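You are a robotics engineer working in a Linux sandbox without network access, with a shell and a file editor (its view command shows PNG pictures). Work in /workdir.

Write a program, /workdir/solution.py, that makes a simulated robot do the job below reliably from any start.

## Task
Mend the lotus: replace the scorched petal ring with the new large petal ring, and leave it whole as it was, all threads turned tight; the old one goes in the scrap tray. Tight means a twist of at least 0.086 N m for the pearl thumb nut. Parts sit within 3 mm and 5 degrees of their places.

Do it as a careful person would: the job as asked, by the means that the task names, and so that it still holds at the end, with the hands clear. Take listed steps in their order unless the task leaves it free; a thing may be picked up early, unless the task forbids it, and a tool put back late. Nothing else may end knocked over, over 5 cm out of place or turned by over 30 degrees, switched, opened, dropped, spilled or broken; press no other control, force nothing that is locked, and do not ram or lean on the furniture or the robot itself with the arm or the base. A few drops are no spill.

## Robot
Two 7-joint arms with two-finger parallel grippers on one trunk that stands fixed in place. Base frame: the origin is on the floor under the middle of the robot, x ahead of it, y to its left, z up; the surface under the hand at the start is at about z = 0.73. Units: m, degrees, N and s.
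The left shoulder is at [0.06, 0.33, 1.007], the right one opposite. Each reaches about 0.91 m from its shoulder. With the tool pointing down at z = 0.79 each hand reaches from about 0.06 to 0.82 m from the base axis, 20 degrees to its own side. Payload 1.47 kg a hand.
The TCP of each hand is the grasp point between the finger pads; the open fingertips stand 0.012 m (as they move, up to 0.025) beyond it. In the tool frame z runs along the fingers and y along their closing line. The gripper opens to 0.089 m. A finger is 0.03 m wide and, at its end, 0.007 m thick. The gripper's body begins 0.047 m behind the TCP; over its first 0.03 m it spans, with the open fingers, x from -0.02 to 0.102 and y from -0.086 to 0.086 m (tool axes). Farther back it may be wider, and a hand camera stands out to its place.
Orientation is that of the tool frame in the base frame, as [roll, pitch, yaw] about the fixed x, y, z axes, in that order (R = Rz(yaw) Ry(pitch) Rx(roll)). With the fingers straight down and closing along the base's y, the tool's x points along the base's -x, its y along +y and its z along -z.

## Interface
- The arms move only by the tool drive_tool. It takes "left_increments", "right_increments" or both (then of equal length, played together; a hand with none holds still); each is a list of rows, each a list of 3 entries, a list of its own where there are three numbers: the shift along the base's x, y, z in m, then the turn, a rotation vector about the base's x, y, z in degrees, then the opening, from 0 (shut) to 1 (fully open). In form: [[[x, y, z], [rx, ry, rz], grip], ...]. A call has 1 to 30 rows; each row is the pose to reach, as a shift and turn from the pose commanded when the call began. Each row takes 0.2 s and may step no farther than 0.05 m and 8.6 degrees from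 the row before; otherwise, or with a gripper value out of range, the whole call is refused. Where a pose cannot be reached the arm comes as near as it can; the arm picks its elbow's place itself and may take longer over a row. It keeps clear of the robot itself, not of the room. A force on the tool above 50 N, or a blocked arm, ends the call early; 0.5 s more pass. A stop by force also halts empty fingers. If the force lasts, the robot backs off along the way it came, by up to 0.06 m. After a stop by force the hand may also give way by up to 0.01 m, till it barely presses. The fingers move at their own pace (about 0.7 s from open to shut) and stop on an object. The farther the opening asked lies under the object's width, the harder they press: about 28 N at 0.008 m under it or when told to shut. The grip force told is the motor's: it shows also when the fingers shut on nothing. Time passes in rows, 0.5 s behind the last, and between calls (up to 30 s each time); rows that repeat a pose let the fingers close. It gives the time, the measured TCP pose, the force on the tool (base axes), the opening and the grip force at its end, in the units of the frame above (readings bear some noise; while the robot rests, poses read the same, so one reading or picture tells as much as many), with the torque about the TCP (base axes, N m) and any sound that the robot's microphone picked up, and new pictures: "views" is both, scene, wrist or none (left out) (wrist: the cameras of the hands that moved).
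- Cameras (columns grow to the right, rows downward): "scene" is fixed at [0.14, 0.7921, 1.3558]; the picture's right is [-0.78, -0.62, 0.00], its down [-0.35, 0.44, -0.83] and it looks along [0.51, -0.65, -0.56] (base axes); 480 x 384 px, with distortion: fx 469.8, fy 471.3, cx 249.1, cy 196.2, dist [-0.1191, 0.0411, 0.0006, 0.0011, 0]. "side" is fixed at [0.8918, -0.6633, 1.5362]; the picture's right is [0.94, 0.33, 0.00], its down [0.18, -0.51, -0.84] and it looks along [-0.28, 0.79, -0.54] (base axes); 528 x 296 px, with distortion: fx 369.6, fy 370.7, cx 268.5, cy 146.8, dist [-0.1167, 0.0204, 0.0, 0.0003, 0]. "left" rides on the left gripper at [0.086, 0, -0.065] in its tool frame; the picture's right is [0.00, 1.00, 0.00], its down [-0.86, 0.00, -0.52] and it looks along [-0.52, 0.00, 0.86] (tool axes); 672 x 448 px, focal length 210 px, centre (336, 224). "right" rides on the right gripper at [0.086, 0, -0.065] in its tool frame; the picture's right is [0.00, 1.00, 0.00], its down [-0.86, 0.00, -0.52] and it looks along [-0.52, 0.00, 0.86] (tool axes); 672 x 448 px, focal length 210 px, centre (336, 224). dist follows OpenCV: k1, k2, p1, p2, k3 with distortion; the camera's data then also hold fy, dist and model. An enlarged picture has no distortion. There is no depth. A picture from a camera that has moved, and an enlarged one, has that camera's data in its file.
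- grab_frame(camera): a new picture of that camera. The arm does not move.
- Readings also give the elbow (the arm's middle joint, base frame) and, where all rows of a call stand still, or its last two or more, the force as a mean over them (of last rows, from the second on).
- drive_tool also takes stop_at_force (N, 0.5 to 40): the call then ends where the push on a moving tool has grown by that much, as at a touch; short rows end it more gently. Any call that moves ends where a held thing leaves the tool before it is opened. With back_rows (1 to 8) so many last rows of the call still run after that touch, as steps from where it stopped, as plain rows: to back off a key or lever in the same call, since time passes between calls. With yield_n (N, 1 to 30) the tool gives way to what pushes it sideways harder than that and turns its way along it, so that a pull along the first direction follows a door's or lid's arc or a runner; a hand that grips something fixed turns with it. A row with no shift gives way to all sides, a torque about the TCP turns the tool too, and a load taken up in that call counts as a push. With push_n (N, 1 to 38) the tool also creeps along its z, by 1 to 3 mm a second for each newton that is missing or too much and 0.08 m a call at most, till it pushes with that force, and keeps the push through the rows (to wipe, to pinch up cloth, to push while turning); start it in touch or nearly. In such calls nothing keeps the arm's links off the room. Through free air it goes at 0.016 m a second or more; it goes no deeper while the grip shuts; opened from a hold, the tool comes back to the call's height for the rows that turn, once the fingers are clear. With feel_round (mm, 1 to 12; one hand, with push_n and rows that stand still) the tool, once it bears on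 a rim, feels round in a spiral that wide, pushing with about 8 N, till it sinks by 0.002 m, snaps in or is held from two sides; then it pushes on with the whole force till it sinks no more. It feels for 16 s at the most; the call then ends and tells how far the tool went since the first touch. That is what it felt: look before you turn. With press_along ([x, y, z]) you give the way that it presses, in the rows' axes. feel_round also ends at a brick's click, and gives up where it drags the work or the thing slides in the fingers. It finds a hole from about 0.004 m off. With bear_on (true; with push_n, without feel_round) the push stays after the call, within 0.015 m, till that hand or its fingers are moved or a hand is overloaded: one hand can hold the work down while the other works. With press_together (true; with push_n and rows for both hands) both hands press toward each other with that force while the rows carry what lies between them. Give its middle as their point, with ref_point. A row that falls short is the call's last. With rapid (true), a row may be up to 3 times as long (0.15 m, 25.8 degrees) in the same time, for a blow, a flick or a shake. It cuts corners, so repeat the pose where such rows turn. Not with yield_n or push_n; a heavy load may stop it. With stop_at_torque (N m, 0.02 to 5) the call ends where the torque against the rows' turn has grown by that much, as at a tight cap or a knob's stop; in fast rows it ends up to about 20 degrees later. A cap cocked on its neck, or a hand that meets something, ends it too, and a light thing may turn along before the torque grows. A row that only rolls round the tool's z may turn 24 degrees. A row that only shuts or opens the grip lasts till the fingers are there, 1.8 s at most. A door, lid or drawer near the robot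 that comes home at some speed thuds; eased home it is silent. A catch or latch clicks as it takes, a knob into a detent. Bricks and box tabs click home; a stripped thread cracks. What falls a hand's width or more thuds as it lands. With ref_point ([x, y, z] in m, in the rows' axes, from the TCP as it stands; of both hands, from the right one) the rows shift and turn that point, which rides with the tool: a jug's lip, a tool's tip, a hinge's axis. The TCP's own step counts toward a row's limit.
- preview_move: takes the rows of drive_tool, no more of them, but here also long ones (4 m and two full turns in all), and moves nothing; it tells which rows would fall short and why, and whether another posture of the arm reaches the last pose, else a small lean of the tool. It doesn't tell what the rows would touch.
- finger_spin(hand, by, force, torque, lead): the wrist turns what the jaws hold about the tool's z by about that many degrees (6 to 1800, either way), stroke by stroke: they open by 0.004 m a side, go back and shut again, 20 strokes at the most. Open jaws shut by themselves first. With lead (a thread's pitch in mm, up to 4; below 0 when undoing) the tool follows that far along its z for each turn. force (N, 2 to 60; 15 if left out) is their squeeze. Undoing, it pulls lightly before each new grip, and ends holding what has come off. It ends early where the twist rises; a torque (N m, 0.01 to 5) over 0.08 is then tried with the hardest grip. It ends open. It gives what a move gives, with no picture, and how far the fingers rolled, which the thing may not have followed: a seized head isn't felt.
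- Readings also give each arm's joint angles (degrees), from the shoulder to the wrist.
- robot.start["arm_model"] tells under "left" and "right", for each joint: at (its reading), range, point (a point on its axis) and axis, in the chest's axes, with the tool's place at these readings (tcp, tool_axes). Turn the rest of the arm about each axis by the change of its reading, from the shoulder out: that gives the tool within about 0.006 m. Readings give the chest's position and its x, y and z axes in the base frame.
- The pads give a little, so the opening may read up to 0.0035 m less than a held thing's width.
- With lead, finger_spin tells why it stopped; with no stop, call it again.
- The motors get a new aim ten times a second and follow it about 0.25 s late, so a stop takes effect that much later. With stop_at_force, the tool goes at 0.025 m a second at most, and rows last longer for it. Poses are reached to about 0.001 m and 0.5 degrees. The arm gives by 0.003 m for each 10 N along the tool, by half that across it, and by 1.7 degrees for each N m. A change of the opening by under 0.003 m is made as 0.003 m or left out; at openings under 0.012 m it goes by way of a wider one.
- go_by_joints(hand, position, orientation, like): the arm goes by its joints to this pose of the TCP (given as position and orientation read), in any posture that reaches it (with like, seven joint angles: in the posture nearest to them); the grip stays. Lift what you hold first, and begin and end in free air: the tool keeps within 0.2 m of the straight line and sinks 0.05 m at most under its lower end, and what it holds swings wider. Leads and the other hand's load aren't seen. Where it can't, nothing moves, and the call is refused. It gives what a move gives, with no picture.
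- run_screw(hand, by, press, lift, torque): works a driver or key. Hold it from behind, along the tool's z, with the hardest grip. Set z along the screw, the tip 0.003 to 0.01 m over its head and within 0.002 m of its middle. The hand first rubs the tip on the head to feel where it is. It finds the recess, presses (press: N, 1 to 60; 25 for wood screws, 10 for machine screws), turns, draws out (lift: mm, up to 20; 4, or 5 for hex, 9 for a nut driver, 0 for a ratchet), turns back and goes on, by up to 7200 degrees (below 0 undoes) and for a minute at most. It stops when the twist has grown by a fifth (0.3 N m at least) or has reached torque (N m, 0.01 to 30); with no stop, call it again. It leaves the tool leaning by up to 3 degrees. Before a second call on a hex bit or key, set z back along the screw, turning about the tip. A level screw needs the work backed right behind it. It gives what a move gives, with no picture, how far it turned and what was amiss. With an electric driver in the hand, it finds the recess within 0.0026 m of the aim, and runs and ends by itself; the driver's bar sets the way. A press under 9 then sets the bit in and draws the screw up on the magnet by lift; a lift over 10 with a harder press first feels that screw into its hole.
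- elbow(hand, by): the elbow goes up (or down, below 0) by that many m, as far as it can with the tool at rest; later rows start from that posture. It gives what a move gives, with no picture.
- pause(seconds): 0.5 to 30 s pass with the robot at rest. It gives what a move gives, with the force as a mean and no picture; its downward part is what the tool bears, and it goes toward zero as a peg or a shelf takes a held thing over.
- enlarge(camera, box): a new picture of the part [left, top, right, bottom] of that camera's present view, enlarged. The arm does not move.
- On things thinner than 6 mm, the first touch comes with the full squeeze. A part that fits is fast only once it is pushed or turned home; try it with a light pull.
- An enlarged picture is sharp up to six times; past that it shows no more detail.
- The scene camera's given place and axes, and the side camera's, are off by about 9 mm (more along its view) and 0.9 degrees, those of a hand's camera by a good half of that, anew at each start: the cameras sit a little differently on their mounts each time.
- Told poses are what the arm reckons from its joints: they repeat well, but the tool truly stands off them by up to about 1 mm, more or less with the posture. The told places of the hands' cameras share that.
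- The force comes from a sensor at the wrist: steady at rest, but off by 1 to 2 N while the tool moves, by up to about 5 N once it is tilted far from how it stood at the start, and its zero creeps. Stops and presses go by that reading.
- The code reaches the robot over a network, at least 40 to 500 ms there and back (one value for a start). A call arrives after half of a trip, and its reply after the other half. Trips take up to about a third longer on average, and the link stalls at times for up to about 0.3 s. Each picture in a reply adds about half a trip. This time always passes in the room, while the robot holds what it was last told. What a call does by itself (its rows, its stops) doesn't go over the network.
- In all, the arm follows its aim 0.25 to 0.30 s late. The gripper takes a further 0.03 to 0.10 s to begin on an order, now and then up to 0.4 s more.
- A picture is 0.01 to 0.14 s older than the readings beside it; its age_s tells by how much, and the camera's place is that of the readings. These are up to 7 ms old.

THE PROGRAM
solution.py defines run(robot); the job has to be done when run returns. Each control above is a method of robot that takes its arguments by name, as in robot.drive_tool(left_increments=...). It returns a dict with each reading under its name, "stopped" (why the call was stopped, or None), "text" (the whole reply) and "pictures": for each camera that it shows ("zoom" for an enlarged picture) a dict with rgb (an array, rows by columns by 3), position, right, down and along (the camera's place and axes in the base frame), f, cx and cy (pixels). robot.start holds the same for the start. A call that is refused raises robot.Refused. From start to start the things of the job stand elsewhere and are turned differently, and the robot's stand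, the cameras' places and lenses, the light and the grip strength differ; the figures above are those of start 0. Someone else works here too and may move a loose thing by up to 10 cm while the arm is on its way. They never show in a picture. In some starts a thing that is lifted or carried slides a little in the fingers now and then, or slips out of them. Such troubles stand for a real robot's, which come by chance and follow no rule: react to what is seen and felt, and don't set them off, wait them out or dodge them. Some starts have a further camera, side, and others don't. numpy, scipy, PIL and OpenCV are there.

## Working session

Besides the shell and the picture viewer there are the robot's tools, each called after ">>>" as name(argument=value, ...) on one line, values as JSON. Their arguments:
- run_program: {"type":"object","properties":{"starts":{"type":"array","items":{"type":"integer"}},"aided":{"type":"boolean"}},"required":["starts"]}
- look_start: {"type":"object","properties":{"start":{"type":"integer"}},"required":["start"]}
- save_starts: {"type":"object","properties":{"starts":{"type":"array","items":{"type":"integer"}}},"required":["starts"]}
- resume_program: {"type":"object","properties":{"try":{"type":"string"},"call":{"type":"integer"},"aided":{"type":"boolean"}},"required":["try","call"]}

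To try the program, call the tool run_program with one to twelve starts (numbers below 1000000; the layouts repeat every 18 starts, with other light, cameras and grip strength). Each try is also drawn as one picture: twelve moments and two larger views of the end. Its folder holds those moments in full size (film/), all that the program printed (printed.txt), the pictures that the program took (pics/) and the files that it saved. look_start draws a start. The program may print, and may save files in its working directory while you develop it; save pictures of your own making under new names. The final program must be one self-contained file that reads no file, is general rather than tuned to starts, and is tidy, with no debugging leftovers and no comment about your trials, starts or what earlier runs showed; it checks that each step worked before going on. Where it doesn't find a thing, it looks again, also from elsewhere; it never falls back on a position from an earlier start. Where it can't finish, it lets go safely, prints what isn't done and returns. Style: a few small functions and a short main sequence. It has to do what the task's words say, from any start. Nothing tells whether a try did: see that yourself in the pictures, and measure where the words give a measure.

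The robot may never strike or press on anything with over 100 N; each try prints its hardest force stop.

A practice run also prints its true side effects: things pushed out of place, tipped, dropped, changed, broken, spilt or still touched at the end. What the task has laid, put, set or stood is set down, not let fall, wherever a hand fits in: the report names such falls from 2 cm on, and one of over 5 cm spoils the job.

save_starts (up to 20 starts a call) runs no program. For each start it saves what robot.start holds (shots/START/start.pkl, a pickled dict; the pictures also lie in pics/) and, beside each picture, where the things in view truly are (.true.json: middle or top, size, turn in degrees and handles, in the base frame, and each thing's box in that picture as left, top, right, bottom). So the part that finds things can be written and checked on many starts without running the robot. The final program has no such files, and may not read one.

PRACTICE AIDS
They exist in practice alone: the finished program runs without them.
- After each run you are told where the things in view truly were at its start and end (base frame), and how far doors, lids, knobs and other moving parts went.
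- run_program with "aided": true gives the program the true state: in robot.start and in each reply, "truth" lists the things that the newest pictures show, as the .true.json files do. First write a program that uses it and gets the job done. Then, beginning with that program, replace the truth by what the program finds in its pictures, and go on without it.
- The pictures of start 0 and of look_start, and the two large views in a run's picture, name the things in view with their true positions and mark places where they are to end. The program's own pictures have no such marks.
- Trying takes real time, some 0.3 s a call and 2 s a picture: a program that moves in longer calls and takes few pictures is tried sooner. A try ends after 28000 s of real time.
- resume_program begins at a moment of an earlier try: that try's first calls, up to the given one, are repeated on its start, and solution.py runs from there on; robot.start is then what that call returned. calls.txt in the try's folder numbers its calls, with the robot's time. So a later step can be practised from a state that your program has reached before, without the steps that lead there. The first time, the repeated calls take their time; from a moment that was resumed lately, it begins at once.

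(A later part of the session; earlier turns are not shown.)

View /workdir/v/m1.png

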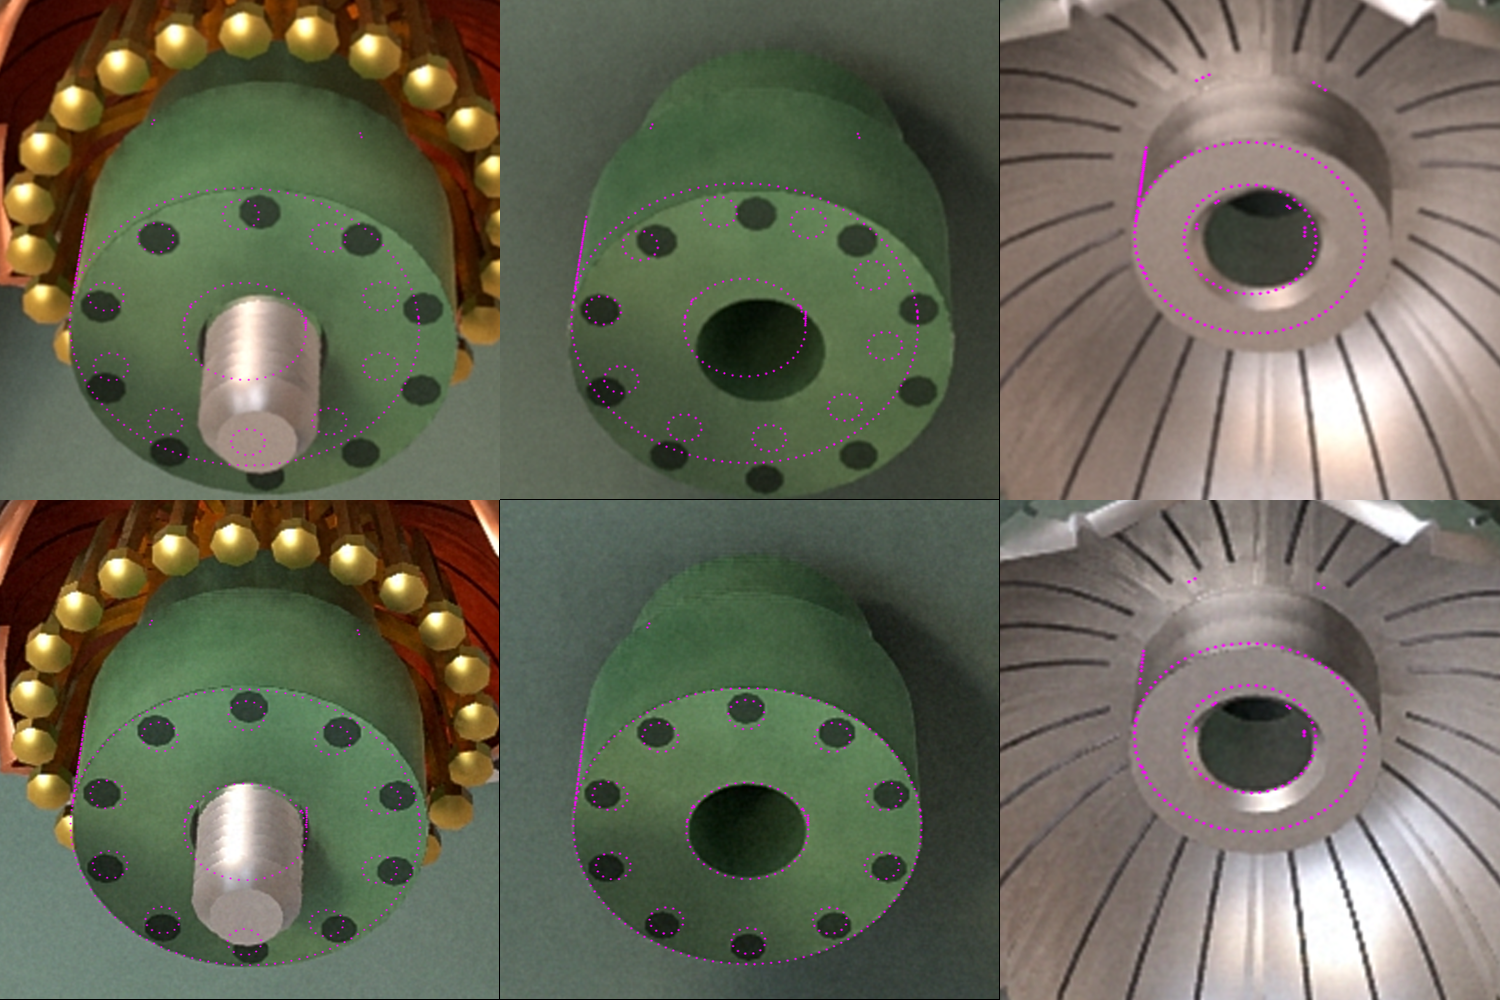

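```bash
cd /workdir && ls && cat aided.py
```

```text
aided.py
dev.py
kin.py
lib.py
mont.py
pics
runs
shots
solution.py
start0
summ.py
t1.py
v
vis.py
import numpy as np, cv2, pickle
from collections import namedtuple
from scipy.spatial.transform import Rotation as Rot
from PIL import Image

import builtins
def print(*a):
    with open('log.txt', 'a') as f: builtins.print(*a, file=f)

OPEN = 0.0887
UP = np.array([0.0, 0.0, 1.0])
SHOULDER = np.array([0.06, 0.33, 1.007])
PITCH = 0.0008
Part = namedtuple('Part', 'name seat width bite period flat')
NUT = Part('pearl thumb nut', 0.0, 0.019, 0.0025, 30, 0)
POD = Part('jade seed pod', -0.018, 0.020, 0.0105, 36, 0)
CROWN = Part('gilt stamen crown', -0.027, 0.029, 0.0115, 15, 0)
SMALL = Part('small petal ring', -0.036, 0.036, 0.0115, 45, 22.5)
SILVER = Part('silver petal ring', -0.045, 0.045, 0.0115, 45, 22.5)
OLD = Part('scorched petal ring', -0.054, 0.054, 0.008, 45, 22.5)
NEW = OLD._replace(name='large petal ring')

def tip_len(w):
    return np.interp(w, [0, .019, .028, .038, .048, .058, .07, .0887], [.0246, .0253, .025, .0243, .0233, .0218, .0188, .0125])
def about_z(a): return Rot.from_euler('z', a, degrees=True)
def down(yaw=0.0, lean=0.0):
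    return about_z(yaw) * Rot.from_euler('y', 180 - lean, degrees=True)
def heading(p): return np.degrees(np.arctan2(p[1] - SHOULDER[1], p[0] - SHOULDER[0]))
def yaw_of(R, p):
    y = R.apply([0, 1, 0])
    return (np.degrees(np.arctan2(-y[0], y[1])) - heading(p)) % 360 + heading(p)
def overreach(p, R):
    w = p - R.apply([0, 0, 0.247]) - SHOULDER
    return np.hypot(np.hypot(w[0], w[1]) - 0.076, w[2]) - 0.632
def pulled_in(p, R):
    p = np.array(p, float); a = np.radians(heading(p))
    while overreach(p, R) > 0: p[:2] -= 0.002 * np.array([np.cos(a), np.sin(a)])
    return p

class Hand:
    def __init__(s, robot, side):
        s.robot, s.side = robot, side
        s.adopt(robot.start)
    def adopt(s, r):
        s.r = r; s.ap, s.aR, s.w = s.p, s.R, min(OPEN, s.read('grip_width'))
        return r
    def read(s, k): return np.array(s.r[s.side + '_' + k], float)
    @property
    def p(s): return s.read('position')
    @property
    def R(s): return Rot.from_euler('xyz', s.read('orientation'), degrees=True)
    def play(s, rows, blend=0.0, **kw):
        out = [[np.asarray(d, float).tolist(), np.asarray(w, float).tolist(), float(np.clip(g / OPEN, 0, 1))] for d, w, g in rows]
        s.r = s.robot.drive_tool(**{s.side + '_increments': out}, views='none', **kw)
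        s.ap = s.ap + rows[-1][0]; s.aR = Rot.from_rotvec(rows[-1][1], degrees=True) * s.aR
        s.w = rows[-1][2]
        s.e = s.p - s.ap
        if s.r['stopped'] or np.linalg.norm(s.e) > 0.004: blend = 1
        s.ap = s.ap + blend * s.e
        s.aR = Rot.from_rotvec(blend * (s.R * s.aR.inv()).as_rotvec()) * s.aR
        extra = [l for l in s.r['text'].split('\n') if not l.startswith(('left', 'right', 'chest', 'time_s', 'stop', 'picture', 'truth'))]
        if extra or (s.r['stopped'] and 'stop_at_force' not in kw) or 'force on the tool ch' not in str(s.r['stopped'] or 'force on the tool ch'): print('EVENT', s.brief(), [l[:150] for l in extra])
        return not s.r['stopped']
    def grip(s, w, hold=1):
        return s.play([(0 * UP, 0 * UP, w)] * (1 + hold))
    def go(s, p=None, R=None, w=None, step=0.04, blend=0.3, **kw):
        p = s.ap if p is None else np.array(p, float)
        R = s.aR if R is None else R
        w = s.w if w is None else w
        while True:
            y0, y1 = yaw_of(s.aR, s.ap), yaw_of(R, p)
            t0, t1 = about_z(-y0) * s.aR, about_z(-y1) * R
            tilt = (t1 * t0.inv()).as_rotvec()
            n = int(max(np.linalg.norm(p - s.ap) / step, (abs(y1 - y0) + np.degrees(np.linalg.norm(tilt))) / 8.0)) + 1
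            f = np.arange(1, min(n, 21) + 1) / n
            rows = [((p - s.ap) * k, (about_z(y0 + k * (y1 - y0)) * Rot.from_rotvec(tilt * k) * t0 * s.aR.inv()).as_rotvec(degrees=True), w) for k in f]
            if not s.play(rows, blend, **kw) or np.linalg.norm(s.e) > 0.004: return False
            if n <= 21: return True
    def brief(s):
        r, h = s.r, s.side
        out = f"t={r['time_s']} " + ' '.join(str(r[h + '_' + k]).replace(', ', ' ') for k in ['position', 'orientation', 'ft_force', 'grip_width', 'finger_force'])
        return out + (' STOP ' + str(r['stopped'])[:110] if r['stopped'] else '')

TR = {}
LOG = []
def shot(H, name, P=None, half=None, box=None):
    if P is None and box is None:
        r = H.robot.grab_frame(camera='left'); z = r['pictures']['left']
    else:
        if box is None:
            q = H.R.inv().apply(np.array(P) - H.p) - [0.086, 0, -0.065]
            d = q @ [-0.5176, 0, 0.8556]
            u, v = 336 + 210 * q[1] / d, 224 + 210 * (q @ [-0.8556, 0, -0.5176]) / d
            half = int(np.clip(210 * half / d, 38, 224) / 2) * 2
            u = int(np.clip(u, half * 1.5, 672 - half * 1.5)); v = int(np.clip(v, half, 448 - half))
            box = [u - half * 3 // 2, v - half, u + half * 3 // 2, v + half]
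        r = H.robot.enlarge(camera='left', box=box); z = r['pictures']['zoom']
    t = r['truth']
    t = t['things'] if isinstance(t, dict) else t
    TR.update({x['name']: x for x in t})
    name = f'{len(LOG):03d}_{name}'
    Image.fromarray(z['rgb']).save(name + '.png')
    LOG.append(dict(name=name, pic={k: v for k, v in z.items() if k != 'rgb'}, truth=dict(TR), seen=[x['name'] for x in t], p=H.p, R=H.R.as_matrix(), w=float(H.read('grip_width')), t=H.r['time_s']))
    pickle.dump(LOG, open('log.pkl', 'wb'))

def true_pose(part):
    t = TR[part.name]
    return np.array([*t['centre'][:2], t['foot_top_z'][0]]), t['yaw'], t['tilt']
def tag(part): return part.name.split()[0]
def tell(label, part, H=None):
    c = np.array(TR[part.name]['centre'])
    print('  ', label, tag(part), *true_pose(part), '' if H is None else ('inhand', np.round(H.R.inv().apply(c - H.p) * 1000, 1).tolist(), round(TR[part.name]['yaw'] - yaw_of(H.R, H.p)) % 360, float(H.read('grip_width'))))

def hand_points(w):
    pts = [(x, s * y, z) for s in (-1, 1) for x, y, z in [
        (.015, w / 2 + .008, .025), (-.015, w / 2 + .008, .025), (.02, w / 2 + .045, -.03), (-.02, w / 2 + .045, -.03),
        (.04, .055, -.055), (-.04, .055, -.055), (.07, .018, -.047), (.105, .018, -.047), (.105, 0, -.047), (.105, .018, -.09), (.105, 0, -.09)]]
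    return np.array(pts)

class Bench:
    def __init__(s, stem): s.stem, s.lying, s.top = stem, {}, stem[2] + 0.022
    def gap(s, pts, skip=()):
        x, y = (pts[:, :2] - s.stem[:2]).T
        gap = np.minimum(np.minimum(0.225 + 0.3 * (pts[:, 2] - 0.73) - x, y + 0.22), np.minimum(0.41 - y, x + 0.33))
        gap = np.minimum(gap, (pts[:, 2] - 0.73) * 10)
        posts = [(s.stem, 0.05, 0.775), (s.stem, 0.03, 0.83), (s.stem, 0.01, s.top)] + [(p, r, 0.756) for n, (p, r) in s.lying.items() if n not in skip]
        for c, r, top in posts:
            gap = np.minimum(gap, np.maximum(np.linalg.norm(pts[:, :2] - c[:2], axis=1) - r, pts[:, 2] - top))
        return gap
    def best(s, poses, w, skip=None):
        def cost(pose):
            p, R = pose
            turn = yaw_of(R, p) - heading(p)
            gap = s.gap(p + R.apply(hand_points(w)), skip).min() if skip is not None else 1
            lean = np.degrees(np.arccos(min(1, -R.apply(UP)[2])))
            return abs(turn - 35) / 10 + lean + 1e3 * (turn < 15 or turn > 215) + 4e3 * max(0, overreach(p, R)) + 2e3 * max(0, 0.02 - gap) + 1e4 * max(0, 0.006 - gap)
        b = min(poses, key=cost)
        print('   best', round(yaw_of(b[1], b[0]) - heading(b[0])), round(float(cost(b)), 1), np.round(b[1].apply(UP), 2))
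        return b

def grasp(part, foot, yaw, lean=0):
    R = down(yaw, lean)
    return foot + UP * (part.bite + 0.006) - R.apply(UP * (tip_len(part.width) - 0.006)), R
def grasps(part, foot, yaw, leans=(0,)):
    return [grasp(part, foot, yaw + part.flat + a, l) for a in np.arange(0, 360, part.period) for l in leans]

def travel(H, B, p, R, w=None):
    z = B.top + 0.048
    if H.ap[2] < z - 0.003: H.go(pulled_in([*H.ap[:2], z], H.aR))
    H.go(pulled_in([*p[:2], max(z, p[2])], R), R, w)
    if p[2] < z: H.go(p, R)

def holding(H, part):
    return abs(H.read('grip_width') - part.width) < 0.003 and H.read('finger_force') > 8

def strokes(H, sign, n=13, by=300):
    return [(UP * sign * PITCH * by / 360 * k / n, UP * sign * by * k / n, H.w) for k in range(1, n + 1)]
def regrip(H, sign):
    H.play([(0 * UP, 0 * UP, 0.027)] + [(0 * UP, UP * -sign * 300 * k / 13, 0.027) for k in range(1, 14)] + [(0 * UP, UP * -sign * 300, 0.008)] * 2)
def threaded(H, zero):
    p0 = H.ap.copy(); out = []
    for k in range(1, 5):
        H.go(p0 + UP * 0.0015 * k, blend=0)
        f = H.read('ft_force') - zero
        out.append(f"{(H.p[2] - p0[2]) * 1000:.1f}:{np.round(f, 1)}")
        if f[2] < -3.5: break
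    held = f[2] < -3.5
    print('   pull', held, *out, H.read('grip_width'))
    if held: H.go(p0, blend=0)
    return held

def unscrew(H, B):
    p, R = grasp(NUT, B.stem, heading(B.stem) + 25)
    travel(H, B, p + UP * 0.032, R, 0.031)
    shot(H, 'on_pearl', B.stem, 0.035)
    H.go(p); zero = H.read('ft_force')
    H.grip(0.008); print('grip', H.brief())
    shot(H, 'grip_pearl', B.stem + UP * 0.01, 0.024)
    for k in range(12):
        H.play(strokes(H, 1))
        if k >= 6 and not threaded(H, zero): break
        regrip(H, 1)
    print('off after', k + 1, H.brief())
    H.go(H.ap + UP * 0.003)

def take_off(H, B, part):
    foot = B.stem + UP * part.seat
    _, yaw, _ = true_pose(part)
    p, R = B.best(grasps(part, foot, yaw), part.width)
    travel(H, B, [*p[:2], B.stem[2] + 0.042], R, part.width + 0.012)
    shot(H, 'on_' + tag(part), foot + UP * 0.01, part.width / 2 + 0.014)
    H.go(p, step=0.02)
    H.grip(part.width - 0.008); print('grip', tag(part), H.brief())
    H.go(p + UP * (0.013 - part.seat), step=0.01)
    return yaw

def free_spot(B):
    g = np.mgrid[-0.3:0.1:0.01, -0.2:0.35:0.01].reshape(2, -1).T + B.stem[:2]
    pts = np.c_[g, np.full(len(g), 0.731)]
    gap = B.gap(pts * [1, 1, 0] + UP * 0.745)
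    rel = g - B.stem[:2]
    ok = (gap > 0.06) & (np.linalg.norm(rel, axis=1) > 0.135) & ~((rel[:, 0] > -0.11) & (rel[:, 1] > 0.07)) & (abs(np.linalg.norm(g - SHOULDER[:2], axis=1) - 0.5) < 0.15) & (rel[:, 0] < 0)
    return pts[ok][np.argmin(np.linalg.norm(rel[ok], axis=1))] - UP * 0.001

def set_down(H, B, part, spot, leans=(0,), skip=()):
    p, R = B.best([grasp(part, spot, a, l) for a in range(0, 360, 15) for l in leans], part.width + 0.012, skip)
    H.go(pulled_in([*p[:2], H.ap[2]], R), R)
    H.go(p + UP * 0.008)
    shot(H, 'held_' + tag(part), spot + UP * 0.018, part.width / 2 + 0.014); tell('held', part, H)
    was_held = holding(H, part)
    H.go(p - UP * 0.004, step=0.002, stop_at_force=2); print('put', H.brief(), round(H.p[2] - p[2], 4))
    H.grip(part.width + 0.012)
    H.go(H.ap + UP * 0.03)
    shot(H, 'put_' + tag(part), spot + UP * 0.01, part.width / 2 + 0.02); tell('put', part)
    if not was_held:
        travel(H, B, [*spot[:2], 0.95], down(heading(spot) + 25)); shot(H, 'lost_' + tag(part)); tell('LOST', part); spot = true_pose(part)[0]
    B.lying[part.name] = (spot, part.width / 2 + 0.002)

def pick(H, B, part, leans=(0, 7, -7, 14, -14, 20, -20)):
    for attempt in range(4):
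        guess = B.lying[part.name][0]
        travel(H, B, [*guess[:2], 0.93], down(heading(guess) + 25), part.width + 0.014)
        shot(H, 'view_' + tag(part), guess, 0.13); tell('view', part)
        shot(H, 'wide_' + tag(part))
        foot, yaw, tilt = true_pose(part)
        if tilt > 8 or foot[2] > 0.737:
            print('LYING BADLY')
            for a in (25, 115):
                travel(H, B, [*foot[:2], 0.81], down(heading(foot) + a), 0.06)
                shot(H, 'bad_' + tag(part), foot + UP * 0.01, part.width / 2 + 0.02)
            return None
        B.lying[part.name] = (foot, part.width / 2 + 0.002)
        p, R = B.best(grasps(part, foot, yaw, leans), part.width + 0.014, [part.name])
        travel(H, B, p + UP * 0.028, R)
        shot(H, 'near_' + tag(part), foot + UP * 0.01, part.width / 2 + 0.02)
        f2, y2, _ = true_pose(part)
        if np.linalg.norm(f2 - foot) > 0.002 or abs(y2 - yaw) > 2:
            tell('MOVED', part); B.lying[part.name] = (f2, part.width / 2); continue
        H.go(p, step=0.005, stop_at_force=4)
        H.grip(part.width - 0.008); print('grip', tag(part), H.brief())
        H.go(p + UP * 0.012)
        shot(H, 'lift_' + tag(part), foot + UP * 0.022, part.width / 2 + 0.014); tell('lift', part, H)
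        if holding(H, part):
            del B.lying[part.name]
            return R.inv().apply(foot - p), R.inv() * about_z(yaw)
        H.go(p); H.grip(part.width + 0.014); H.go(p + UP * 0.03)

def lower(H, z_end, zero, z_free):
    spiral = iter([(0.001 * np.cos(a) * (1 + a // 6.2), 0.001 * np.sin(a) * (1 + a // 6.2), 0) for a in np.arange(0, 40, 2.4)])
    start = H.ap.copy(); out = []
    for k in range(40):
        f = H.read('ft_force') - zero
        side = f * [1, 1, 0]; n = np.linalg.norm(side)
        out.append(f"{(H.p[2] - z_end) * 1000:.1f}:{np.round(f, 1)}".replace('  ', ' '))
        if f[2] > 2:
            H.go(H.ap + UP * 0.0025, blend=0)
            H.go(H.ap + side / n * 0.0006 if n > 0.7 else np.array([*(start + next(spiral))[:2], H.ap[2]]), blend=0)
        elif H.ap[2] <= z_end + 0.0001 and n < 1.5: break
        else:
            H.go(H.ap + (side * 0.00018 if n > 0.8 else 0) - UP * min(0.002, max(0, H.ap[2] - z_end)) * (n < 2), blend=0)
    print('   lower', ' '.join(out), 'shift', np.round((H.ap - start)[:2] * 1000, 1))

def above_stem(H, B, part, hold, yaw, turn=None):
    at, rot = hold
    foot = B.stem + UP * 0.013
    Rs = [about_z(yaw + a) * rot.inv() for a in np.arange(0, 360, part.period)]
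    p, R = B.best([(foot - R.apply(at), R) for R in Rs], part.width)
    H.go(pulled_in([*H.ap[:2], p[2] + 0.004], H.aR))
    H.go(p + UP * 0.004, R)
    H.go(p)
    shot(H, 'hover_' + tag(part), foot + UP * 0.01, part.width / 2 + 0.014); tell('hover', part, H)
    print('hover', H.brief(), np.round(H.p - p, 4))
    return p, R

def put_on(H, B, part, yaw):
    for attempt in range(3):
        hold = pick(H, B, part)
        if hold is None: return False
        p, R = above_stem(H, B, part, hold, yaw)
        if holding(H, part): break
        B.lying[part.name] = (true_pose(part)[0], 0.03)
    zero = H.read('ft_force')
    H.go(p - UP * 0.004, blend=0)
    lower(H, p[2] - 0.019, zero, 0)
    seat = p[2] - 0.013 + part.seat
    H.go([*H.ap[:2], seat + 0.003], step=0.004, stop_at_force=4, blend=0)
    H.go([*H.ap[:2], seat - 0.002], step=0.001, stop_at_force=2, blend=0); print('seat', H.brief(), round(H.p[2] - seat, 4))
    H.grip(part.width + 0.012)
    H.go([*H.ap[:2], B.stem[2] + 0.042])
    shot(H, 'seat_' + tag(part), B.stem + UP * (part.seat + 0.01), part.width / 2 + 0.014); tell('seated', part)
    return True

def screw_on(H, B):
    hold = pick(H, B, NUT, (0,))
    if hold is None: return
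    p, R = above_stem(H, B, NUT, hold, 0)
    H.play([(0 * UP, UP * 300 * k / 13, H.w) for k in range(1, 14)] if yaw_of(R, p) - heading(p) < 50 else [(0 * UP, 0 * UP, H.w)])
    zero = H.read('ft_force')
    for attempt in range(4):
        for k in range(12):
            f = H.read('ft_force') - zero
            if f[2] > 2: break
            H.go(H.ap - UP * 0.001 + f * [1, 1, 0] * 0.00015 * (np.hypot(f[0], f[1]) > 0.8), blend=0)
        print('nut down', H.brief(), round(H.p[2] - p[2] + 0.013, 4))
        H.play(strokes(H, -1)); print('first', H.brief())
        if threaded(H, zero): break
        H.play([(0 * UP, UP * 300 * k / 13, H.w) for k in range(1, 14)])
    else:
        print('NOT ENGAGED'); return
    for k in range(5):
        regrip(H, -1)
        ok = H.play(strokes(H, -1), stop_at_torque=0.06)
        print('turn', H.brief())
        if not ok: break
    for k in range(3):
        r = H.adopt(H.robot.finger_spin(hand='left', by=1100, force=20, lead=0.8, torque=0.13))
        print('spin', H.brief(), [l for l in r['text'].split('\n') if 'rolled' in l or 'heard' in l])
        if r['stopped']: break
    H.grip(0.035)
    H.go(H.ap + UP * 0.032)
    shot(H, 'seat_pearl', B.stem, 0.035)

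def run(robot):
    t = robot.start['truth']
    TR.update({x['name']: x for x in (t['things'] if isinstance(t, dict) else t)})
    other = Hand(robot, 'right')
    d = np.array([0.38, -0.32, 1.1]) - other.p
    other.play([(d * k / 12, UP * -45 * k / 12, OPEN) for k in range(1, 13)])
    H = Hand(robot, 'left')
    H.adopt(robot.go_by_joints(hand='left', position=[0.5, 0.2, 1.08], orientation=down(10).as_euler('xyz', degrees=True).tolist(), like=[17, -5, 0, 100, 0, 85, -155]))
    print('survey', H.brief(), H.read('joint angles'))
    shot(H, 'survey_full')
    shot(H, 'survey_zoom', box=[126, 20, 546, 300])
    H.grip(0.04)
    shot(H, 'fingers_high', box=[246, 240, 426, 360])
    B = Bench(true_pose(NUT)[0])
    B.lying[NEW.name] = (true_pose(NEW)[0], 0.03)
    tray = lambda: np.array([*TR['scrap tray']['centre'][:2], TR['scrap tray']['foot_top_z'][0] + 0.004] if 'scrap tray' in TR else TR['scrap dish']['top'])
    B.lying['tray'] = (tray(), 0.065)
    R = down(heading(B.stem) + 25)
    H.go(pulled_in(B.stem + [0.03, 0, 0.17], R), R, OPEN)
    shot(H, 'above_full')
    shot(H, 'above_zoom', B.stem - UP * 0.05, 0.1)
    H.go([B.stem[0] - 0.25, B.stem[1] + 0.1, 0.90], w=0.04)
    H.go(H.ap - UP * 0.1)
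    shot(H, 'fingers_low', box=[246, 240, 426, 360])
    unscrew(H, B)
    set_down(H, B, NUT, free_spot(B))
    B.top = B.stem[2] + 0.01
    yaws = {}
    for part in (POD, CROWN, SMALL, SILVER):
        yaws[part] = take_off(H, B, part)
        set_down(H, B, part, free_spot(B))
    travel(H, B, [*tray()[:2], 0.93], down(heading(tray()) + 25), 0.07)
    shot(H, 'view_tray', tray(), 0.13)
    yaws[NEW] = take_off(H, B, OLD)
    R = down(heading(tray()) + 25)
    H.go(pulled_in([*tray()[:2], H.ap[2]], R), R)
    shot(H, 'carry_tray', tray(), 0.13)
    B.lying['tray'] = (tray(), 0.065)
    set_down(H, B, OLD, tray(), (0, 7, -7, 14, -14), ['tray'])
    for part in (NEW, SILVER, SMALL, CROWN, POD):
        if not put_on(H, B, part, yaws[part]): return
    screw_on(H, B)
    print('END', [(tag(p), *true_pose(p)[1:], true_pose(p)[0][2]) for p in (NEW, SILVER, SMALL, CROWN, POD, NUT)])
```

```bash
cd /workdir && cat vis.py dev.py t1.py mont.py summ.py; ls runs/010_start0 | head -150 | tr '\n' ' '
```

```text
import numpy as np, cv2
from collections import namedtuple
from scipy.spatial.transform import Rotation as Rot

UP = np.array([0.0, 0.0, 1.0])
MM = 0.001
Pose = namedtuple('Pose', 'at turn')
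Shape = namedtuple('Shape', 'skin normals lines tangents facing dark')

def unit(v):
    return v / (np.linalg.norm(v, axis=-1, keepdims=True) + 1e-12)

def about_z(a): return Rot.from_euler('z', a, degrees=True)

def polar(r, angle, h):
    r, angle, h = np.broadcast_arrays(r, np.radians(angle), h)
    return np.stack([r * np.cos(angle), r * np.sin(angle), h], -1) * MM

def resample(points, step):
    points = np.array(points, float)
    way = np.r_[0, np.cumsum(np.linalg.norm(np.diff(points, axis=0), axis=1))]
    n = max(2, round(way[-1] / step))
    return np.stack([np.interp((np.arange(n) + 0.5) / n * way[-1], way, c) for c in points.T], -1)

def lathe(profile, step=0.45):
    """Points and normals of the surface swept by an outline of (radius, height)."""
    r, h = resample(profile, step).T[:, :, None]
    angle = np.linspace(0, 360, int(2 * np.pi * r.max() / step), endpoint=False)
    normals = polar(np.gradient(h, axis=0), angle, -np.gradient(r, axis=0))
    return polar(r, angle, h).reshape(-1, 3), unit(normals).reshape(-1, 3)

def ball(centre, radius):
    a = np.linspace(0, np.pi, 30)
    points, normals = lathe(np.c_[np.sin(a), -np.cos(a)] * radius, min(0.45, radius / 5))
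    return points + centre, normals

def line(points, facing=0.0, dark=False, step=0.5):
    points = resample(points, step * MM)
    return points, unit(np.gradient(points, axis=0)), np.broadcast_to(facing, points.shape), np.full(len(points), dark)

def circle(r, h, centre=0.0, step=0.5):
    return line(polar(r, np.arange(0, 361, 3), h) + centre, step=step)

def shape(skins, lines):
    return Shape(*[np.concatenate(c) for c in zip(*skins)], *[np.concatenate(c) for c in zip(*lines)])

class View:
    def __init__(self, picture, mount=None):
        self.rgb, self.f = picture['rgb'], picture['f']
        self.centre = np.array([picture['cx'], picture['cy']]) - 0.5
        self.turn = Rot.from_matrix(np.array([picture['right'], picture['down'], picture['along']]).T)
        self.eye = np.array(picture['position'], float)
        if mount is not None:
            self.eye, self.turn = self.eye + self.turn.apply(mount.at), self.turn * mount.turn
        self.axes = self.turn.as_matrix()
        self.tone = cv2.GaussianBlur(np.sqrt(self.rgb.astype(np.float32) + 4), (0, 0), 1.0)

    def project(self, points):
        q = (points - self.eye) @ self.axes
        return self.centre + self.f * q[..., :2] / np.maximum(q[..., 2:], 1e-3)

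    def scale(self, point):
        return self.f / ((point - self.eye) @ self.axes[:, 2])

    def meet(self, pixel, z):
        ray = self.axes @ np.r_[(pixel - self.centre) / self.f, 1]
        return self.eye + ray * (z - self.eye[2]) / ray[2]

def sample(image, pixels):
    return cv2.remap(image, pixels.astype(np.float32), None, cv2.INTER_LINEAR, borderMode=cv2.BORDER_REPLICATE)

def place(pose, points):
    return points @ pose.turn.as_matrix().T + pose.at

def outline(view, shape, pose):
    """The lines and contours of a shape that a view shows: points, tangents and which are dark lines."""
    eye = pose.turn.inv().apply(view.eye - pose.at)
    sight = unit(eye - shape.skin)
    limb = np.flatnonzero(abs(np.sum(sight * shape.normals, 1)) < 0.025)
    front = np.sum(unit(eye - shape.lines) * shape.facing, 1) > 0.2 * np.linalg.norm(shape.facing, axis=1) - 1e-6
    points = np.r_[shape.skin[limb], shape.lines[front]]
    tangents = np.r_[np.cross(sight[limb], shape.normals[limb]), shape.tangents[front]]
    dark = np.r_[np.zeros(len(limb), bool), shape.dark[front]]
    both = np.r_[points, shape.skin]
    cells = (view.project(place(pose, both)) / (view.scale(pose.at) * 0.6 * MM)).astype(int)
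    cells -= cells.min(0)
    depth = np.linalg.norm(both - eye, axis=1)
    nearest = np.full(cells.max(0) + 1, 9, np.float32)
    np.minimum.at(nearest, tuple(cells[len(points):].T), depth[len(points):])
    nearest = cv2.dilate(cv2.erode(nearest, np.ones((2, 2))), np.ones((3, 3)))
    keep = depth[:len(points)] < nearest[tuple(cells[:len(points)].T)] + 1.2 * MM
    return points[keep], tangents[keep], dark[keep]

def traced(view, pose, points, tangents):
    pixels = view.project(place(pose, points))
    along = unit(view.project(place(pose, points + tangents * 1e-4)) - pixels)
    return pixels, along[:, ::-1] * [-1, 1]

def grain(view, shrink):
    """The direction of the picture's edges as a doubled angle, weighted by how clear they are."""
    tone = cv2.resize(view.tone, None, fx=shrink, fy=shrink, interpolation=cv2.INTER_AREA)
    gx, gy = cv2.Scharr(tone, -1, 1, 0) / 32, cv2.Scharr(tone, -1, 0, 1) / 32
    xx, yy, xy = (cv2.GaussianBlur(a.sum(2), (0, 0), 0.7) for a in (gx * gx, gy * gy, gx * gy))
    return np.dstack([xx - yy, 2 * xy]) / (xx + yy + 0.03)[..., None]

def doubled(normals):
    return np.c_[normals[:, 0] ** 2 - normals[:, 1] ** 2, 2 * normals[:, 0] * normals[:, 1]]

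def search(view, shape, poses, reach, cell=0.5 * MM):
    """Slide each pose over the picture; give (score, pose) of the best places, best first."""
    shrink = min(1.0, 1 / (view.scale(poses[0].at) * cell))
    n = int(reach * view.scale(poses[0].at) * shrink) + 1
    field = np.pad(grain(view, shrink), [(2 * n, 2 * n), (2 * n, 2 * n), (0, 0)])
    found = []
    for pose in poses:
        pixels, normals = traced(view, pose, *outline(view, shape, pose)[:2])
        cells = np.round((pixels + 0.5) * shrink - 0.5).astype(int) + n
        inside = ((cells >= 0) & (cells < np.array(field.shape[1::-1]) - 2 * n)).all(1)
        if inside.sum() < 20: continue
        low, high = cells[inside].min(0), cells[inside].max(0) + 1
        stamp = np.zeros((*(high - low)[::-1], 2), np.float32)
        np.add.at(stamp, tuple((cells[inside] - low).T[::-1]), doubled(normals[inside]) / len(cells))
        scores = cv2.matchTemplate(field[low[1]:high[1] + 2 * n, low[0]:high[0] + 2 * n], stamp, cv2.TM_CCORR)
        _, score, _, spot = cv2.minMaxLoc(scores)
        at = view.meet(view.project(pose.at) + (np.array(spot) - n) / shrink, pose.at[2])
        found.append((score, Pose(at, pose.turn)))
    return sorted(found, key=lambda f: -f[0])

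def edges(view, pixels, normals, dark, reach):
    """How far along its normal the nearest clear edge or dark line lies from each pixel, and how clear it is."""
    steps = np.arange(-reach - 2, reach + 2.1, 0.5)
    cut = sample(view.tone, pixels[:, None] + normals[:, None] * steps[:, None])
    slope = np.linalg.norm(cut[:, 5:-3] - cut[:, 3:-5], axis=2)
    dip = np.maximum(0, (cut[:, 8:] + cut[:, :-8] - 2 * cut[:, 4:-4]).mean(2))
    clear, steps = np.where(dark[:, None], dip * 0.5, slope), steps[4:-4]
    peak = np.zeros_like(clear)
    peak[:, 1:-1] = clear[:, 1:-1] * (clear[:, 1:-1] >= np.maximum(clear[:, 2:], clear[:, :-2]))
    k = np.clip(np.argmax(np.sqrt(peak) * np.exp(-(steps / reach) ** 2), 1), 1, len(steps) - 2)
    a, b, c = (clear[np.arange(len(k)), k + d] for d in (-1, 0, 1))
    top = peak[np.arange(len(k)), k]
    return steps[k] + np.clip(0.25 * (a - c) / (a - 2 * b + c - 1e-9), -0.25, 0.25), top ** 2 / (top ** 2 + 0.03)

def moved(pose, step):
    return Pose(pose.at + step[:3] * MM, Rot.from_rotvec(step[3:], degrees=True) * pose.turn)

def refine(views, shape, pose, spread):
    """Fit a pose to the edges; spread is how far (mm, degrees) each of its six numbers may be off."""
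    step = np.zeros(6)
    for reach in (1.2, 0.9, 0.6, 0.45, 0.3, 0.3):
        now = moved(pose, step)
        rows, gaps, weights = [], [], []
        for view in views:
            points, tangents, dark = outline(view, shape, now)
            pixels, normals = traced(view, now, points, tangents)
            size = view.scale(now.at) * MM
            gap, clear = edges(view, pixels, normals, dark, max(2, round(reach * size)))
            shifts = [view.project(place(moved(pose, step + 0.1 * e), points)) - pixels for e in np.eye(6)]
            rows.append(np.sum(np.array(shifts) * normals, 2).T * 10 / size)
            gaps.append(gap / size)
            weights.append(clear * ((pixels > 2) & (pixels < np.array(view.rgb.shape[1::-1]) - 3)).all(1))
        rows, gaps, weights = np.concatenate(rows), np.concatenate(gaps), np.concatenate(weights)
        change = np.zeros(6)
        for _ in range(4):
            w = weights / (1 + ((gaps - rows @ change) / (reach / 3)) ** 2) ** 2 * 10
            prior = 1 / np.square(spread)
            change = np.linalg.solve(rows.T * w @ rows + np.diag(prior), rows.T * w @ gaps - prior * step)
        step += change
    return float(np.mean(weights * np.exp(-((gaps - rows @ change) / 0.15) ** 2))), moved(pose, step)
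import pickle, glob, numpy as np, cv2
from PIL import Image
from vis import *
NAMES = dict(pearl='pearl thumb nut', jade='jade seed pod', gilt='gilt stamen crown', small='small petal ring', silver='silver petal ring', scorched='scorched petal ring', large='large petal ring')
HALF = dict(pearl=.011, jade=.009, gilt=.0089, small=.0094, silver=.0094, scorched=.0094, large=.0094)
RUNS = sorted(glob.glob('runs/010_*')) + ['runs/009_start11', 'runs/009_start14', 'runs/009_start16']
def entries(run, *pats):
    out = []
    for e in pickle.load(open(run + '/log.pkl', 'rb')):
        if any(p in e['name'] for p in pats):
            e['run'] = run; e['kind'], e['part'] = (e['name'].split('_') + [''])[1:3]; out.append(e)
    return out
def picture(e):
    return dict(e['pic'], rgb=np.array(Image.open(f"{e['run']}/{e['name']}.png").convert('RGB')))
def true_pose(e, part=None):
    t = e['truth'][NAMES[part or e['part']]]
    yaw = -67.5 if t['yaw'] == -67 and e['kind'] == 'on' else t['yaw']
    return Pose(np.array([*t['centre'][:2], t['foot_top_z'][0]]), about_z(yaw))
def draw(view, shp, pose, k=2, half=None, img=None):
    if img is None: img = cv2.resize(view.rgb, None, fx=k, fy=k, interpolation=cv2.INTER_CUBIC)
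    p, t, d = outline(view, shp, pose)
    for (u, v), dd in zip((view.project(place(pose, p)) + 0.5) * k - 0.5, d):
        cv2.circle(img, (int(round(u * 4)), int(round(v * 4))), 4, (0, 255, 255) if dd else (255, 0, 255), -1, cv2.LINE_AA, 2)
    if half:
        c = ((view.project(place(pose, UP * 0.01)) + .5) * k); h = int(half * view.scale(pose.at) * k)
        img = cv2.getRectSubPix(img, (2 * h, 2 * h), (float(c[0]), float(c[1])))
    return img
def sheet(imgs, name, cols=3, size=500):
    o = Image.new('RGB', (size * cols, size * ((len(imgs) + cols - 1) // cols)))
    for k, i in enumerate(imgs):
        i = Image.fromarray(i); s = size / max(i.size)
        o.paste(i.resize((int(i.width * s), int(i.height * s)), Image.LANCZOS), (k % cols * size, k // cols * size))
    o.save(name)
from dev import *
import time
def pod(ro=10, rb=3.5, rd=8.2, dr=1.0):
    return shape([lathe([(rb,0),(7,0),(7,9),(ro,9),(ro,18),(rb,18),(rb,0)])], [circle(ro,18), circle(rb,18)] + [circle(dr, 18, polar(rd, a, 0)) for a in range(0,360,36)])
hub = shape([lathe([(3.3,0),(7,0),(7,9),(3.3,9),(3.3,0)])], [circle(7,9), circle(4,9)])
ims=[]
for run in RUNS[:2]:
  for e in entries(run, 'put_jade', 'put_silver', 'on_jade'):
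    v = View(picture(e)); s = pod() if e['part']=='jade' else hub
    p0 = true_pose(e); t=time.time()
    f = search(v, s, [Pose(p0.at, about_z(a)*p0.turn) for a in (range(0,36,6) if e['part']=='jade' else [0])], 0.012)
    t1=time.time()
    sc, p = refine([v], s, f[0][1], [5,5,5,.1,.1,5])
    print(e['name'], round(f[0][0],2), round(sc,2), np.round((p.at-p0.at)*1000,1), np.round((p.turn*p0.turn.inv()).as_rotvec(degrees=True),1), t1-t, time.time()-t1)
    ims.append(draw(v, s, p, 3, 0.016))
sheet(ims,'v/m1.png')
import sys
from PIL import Image
out=sys.argv[1]; cols=int(sys.argv[2]); sc=float(sys.argv[3]); fs=sys.argv[4:]
ims=[Image.open(f).convert('RGB') for f in fs]
ims=[i.resize((int(i.width*sc),int(i.height*sc)),Image.LANCZOS) if sc!=1 else i for i in ims]
W=max(i.width for i in ims);H=max(i.height for i in ims)
rows=(len(ims)+cols-1)//cols
o=Image.new('RGB',(W*cols,H*rows))
for k,i in enumerate(ims): o.paste(i,(k%cols*W,k//cols*H))
o.save(out)
import json,pickle,glob,sys
for s in map(int,sys.argv[1:]):
    d=pickle.load(open(f'shots/{s}/start.pkl','rb'))
    T={}
    for f in glob.glob(f'shots/{s}/pics/*.true.json'):
        for t in json.load(open(f))['things']: T[t['name']]=t
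    print('==',s,list(d['pictures']),d['left_position'],d['right_position'],d['chest position'], d['left_orientation'],d['right_orientation'])
    for n,t in T.items():
        print('   ',n,t.get('centre',t.get('top')),t['size'],t['yaw'],t.get('foot_top_z'))
000_survey_full.png 001_survey_zoom.png 002_fingers_high.png 003_above_full.png 004_above_zoom.png 005_fingers_low.png 006_on_pearl.png 007_grip_pearl.png 008_held_pearl.png 009_put_pearl.png 010_on_jade.png 011_held_jade.png 012_put_jade.png 013_on_gilt.png 014_held_gilt.png 015_put_gilt.png 016_on_small.png 017_held_small.png 018_put_small.png 019_on_silver.png 020_held_silver.png 021_put_silver.png 022_view_tray.png 023_on_scorched.png 024_carry_tray.png 025_held_scorched.png 026_put_scorched.png 027_view_large.png 028_wide_large.png 029_near_large.png 030_lift_large.png 031_hover_large.png 032_seat_large.png 033_view_silver.png 034_wide_silver.png 035_near_silver.png 036_lift_silver.png 037_hover_silver.png 038_seat_silver.png 039_view_small.png 040_wide_small.png 041_near_small.png 042_lift_small.png 043_hover_small.png 044_seat_small.png 045_view_gilt.png 046_wide_gilt.png 047_near_gilt.png 048_lift_gilt.png 049_hover_gilt.png 050_seat_gilt.png 051_view_jade.png 052_wide_jade.png 053_near_jade.png 054_lift_jade.png 055_hover_jade.png 056_seat_jade.png 057_view_pearl.png 058_wide_pearl.png 059_near_pearl.png 060_lift_pearl.png 061_hover_pearl.png 062_seat_pearl.png calls.txt film film.png log.pkl log.txt pics printed.txt solution.py 
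```

```bash
cd /workdir && R=runs/010_start2 && python mont.py v/a.png 3 0.9 $R/000*.png $R/001*.png $R/002*.png $R/003*.png $R/004*.png $R/005*.png $R/006*.png $R/007*.png $R/009*.png
```

```text
(no output)
```

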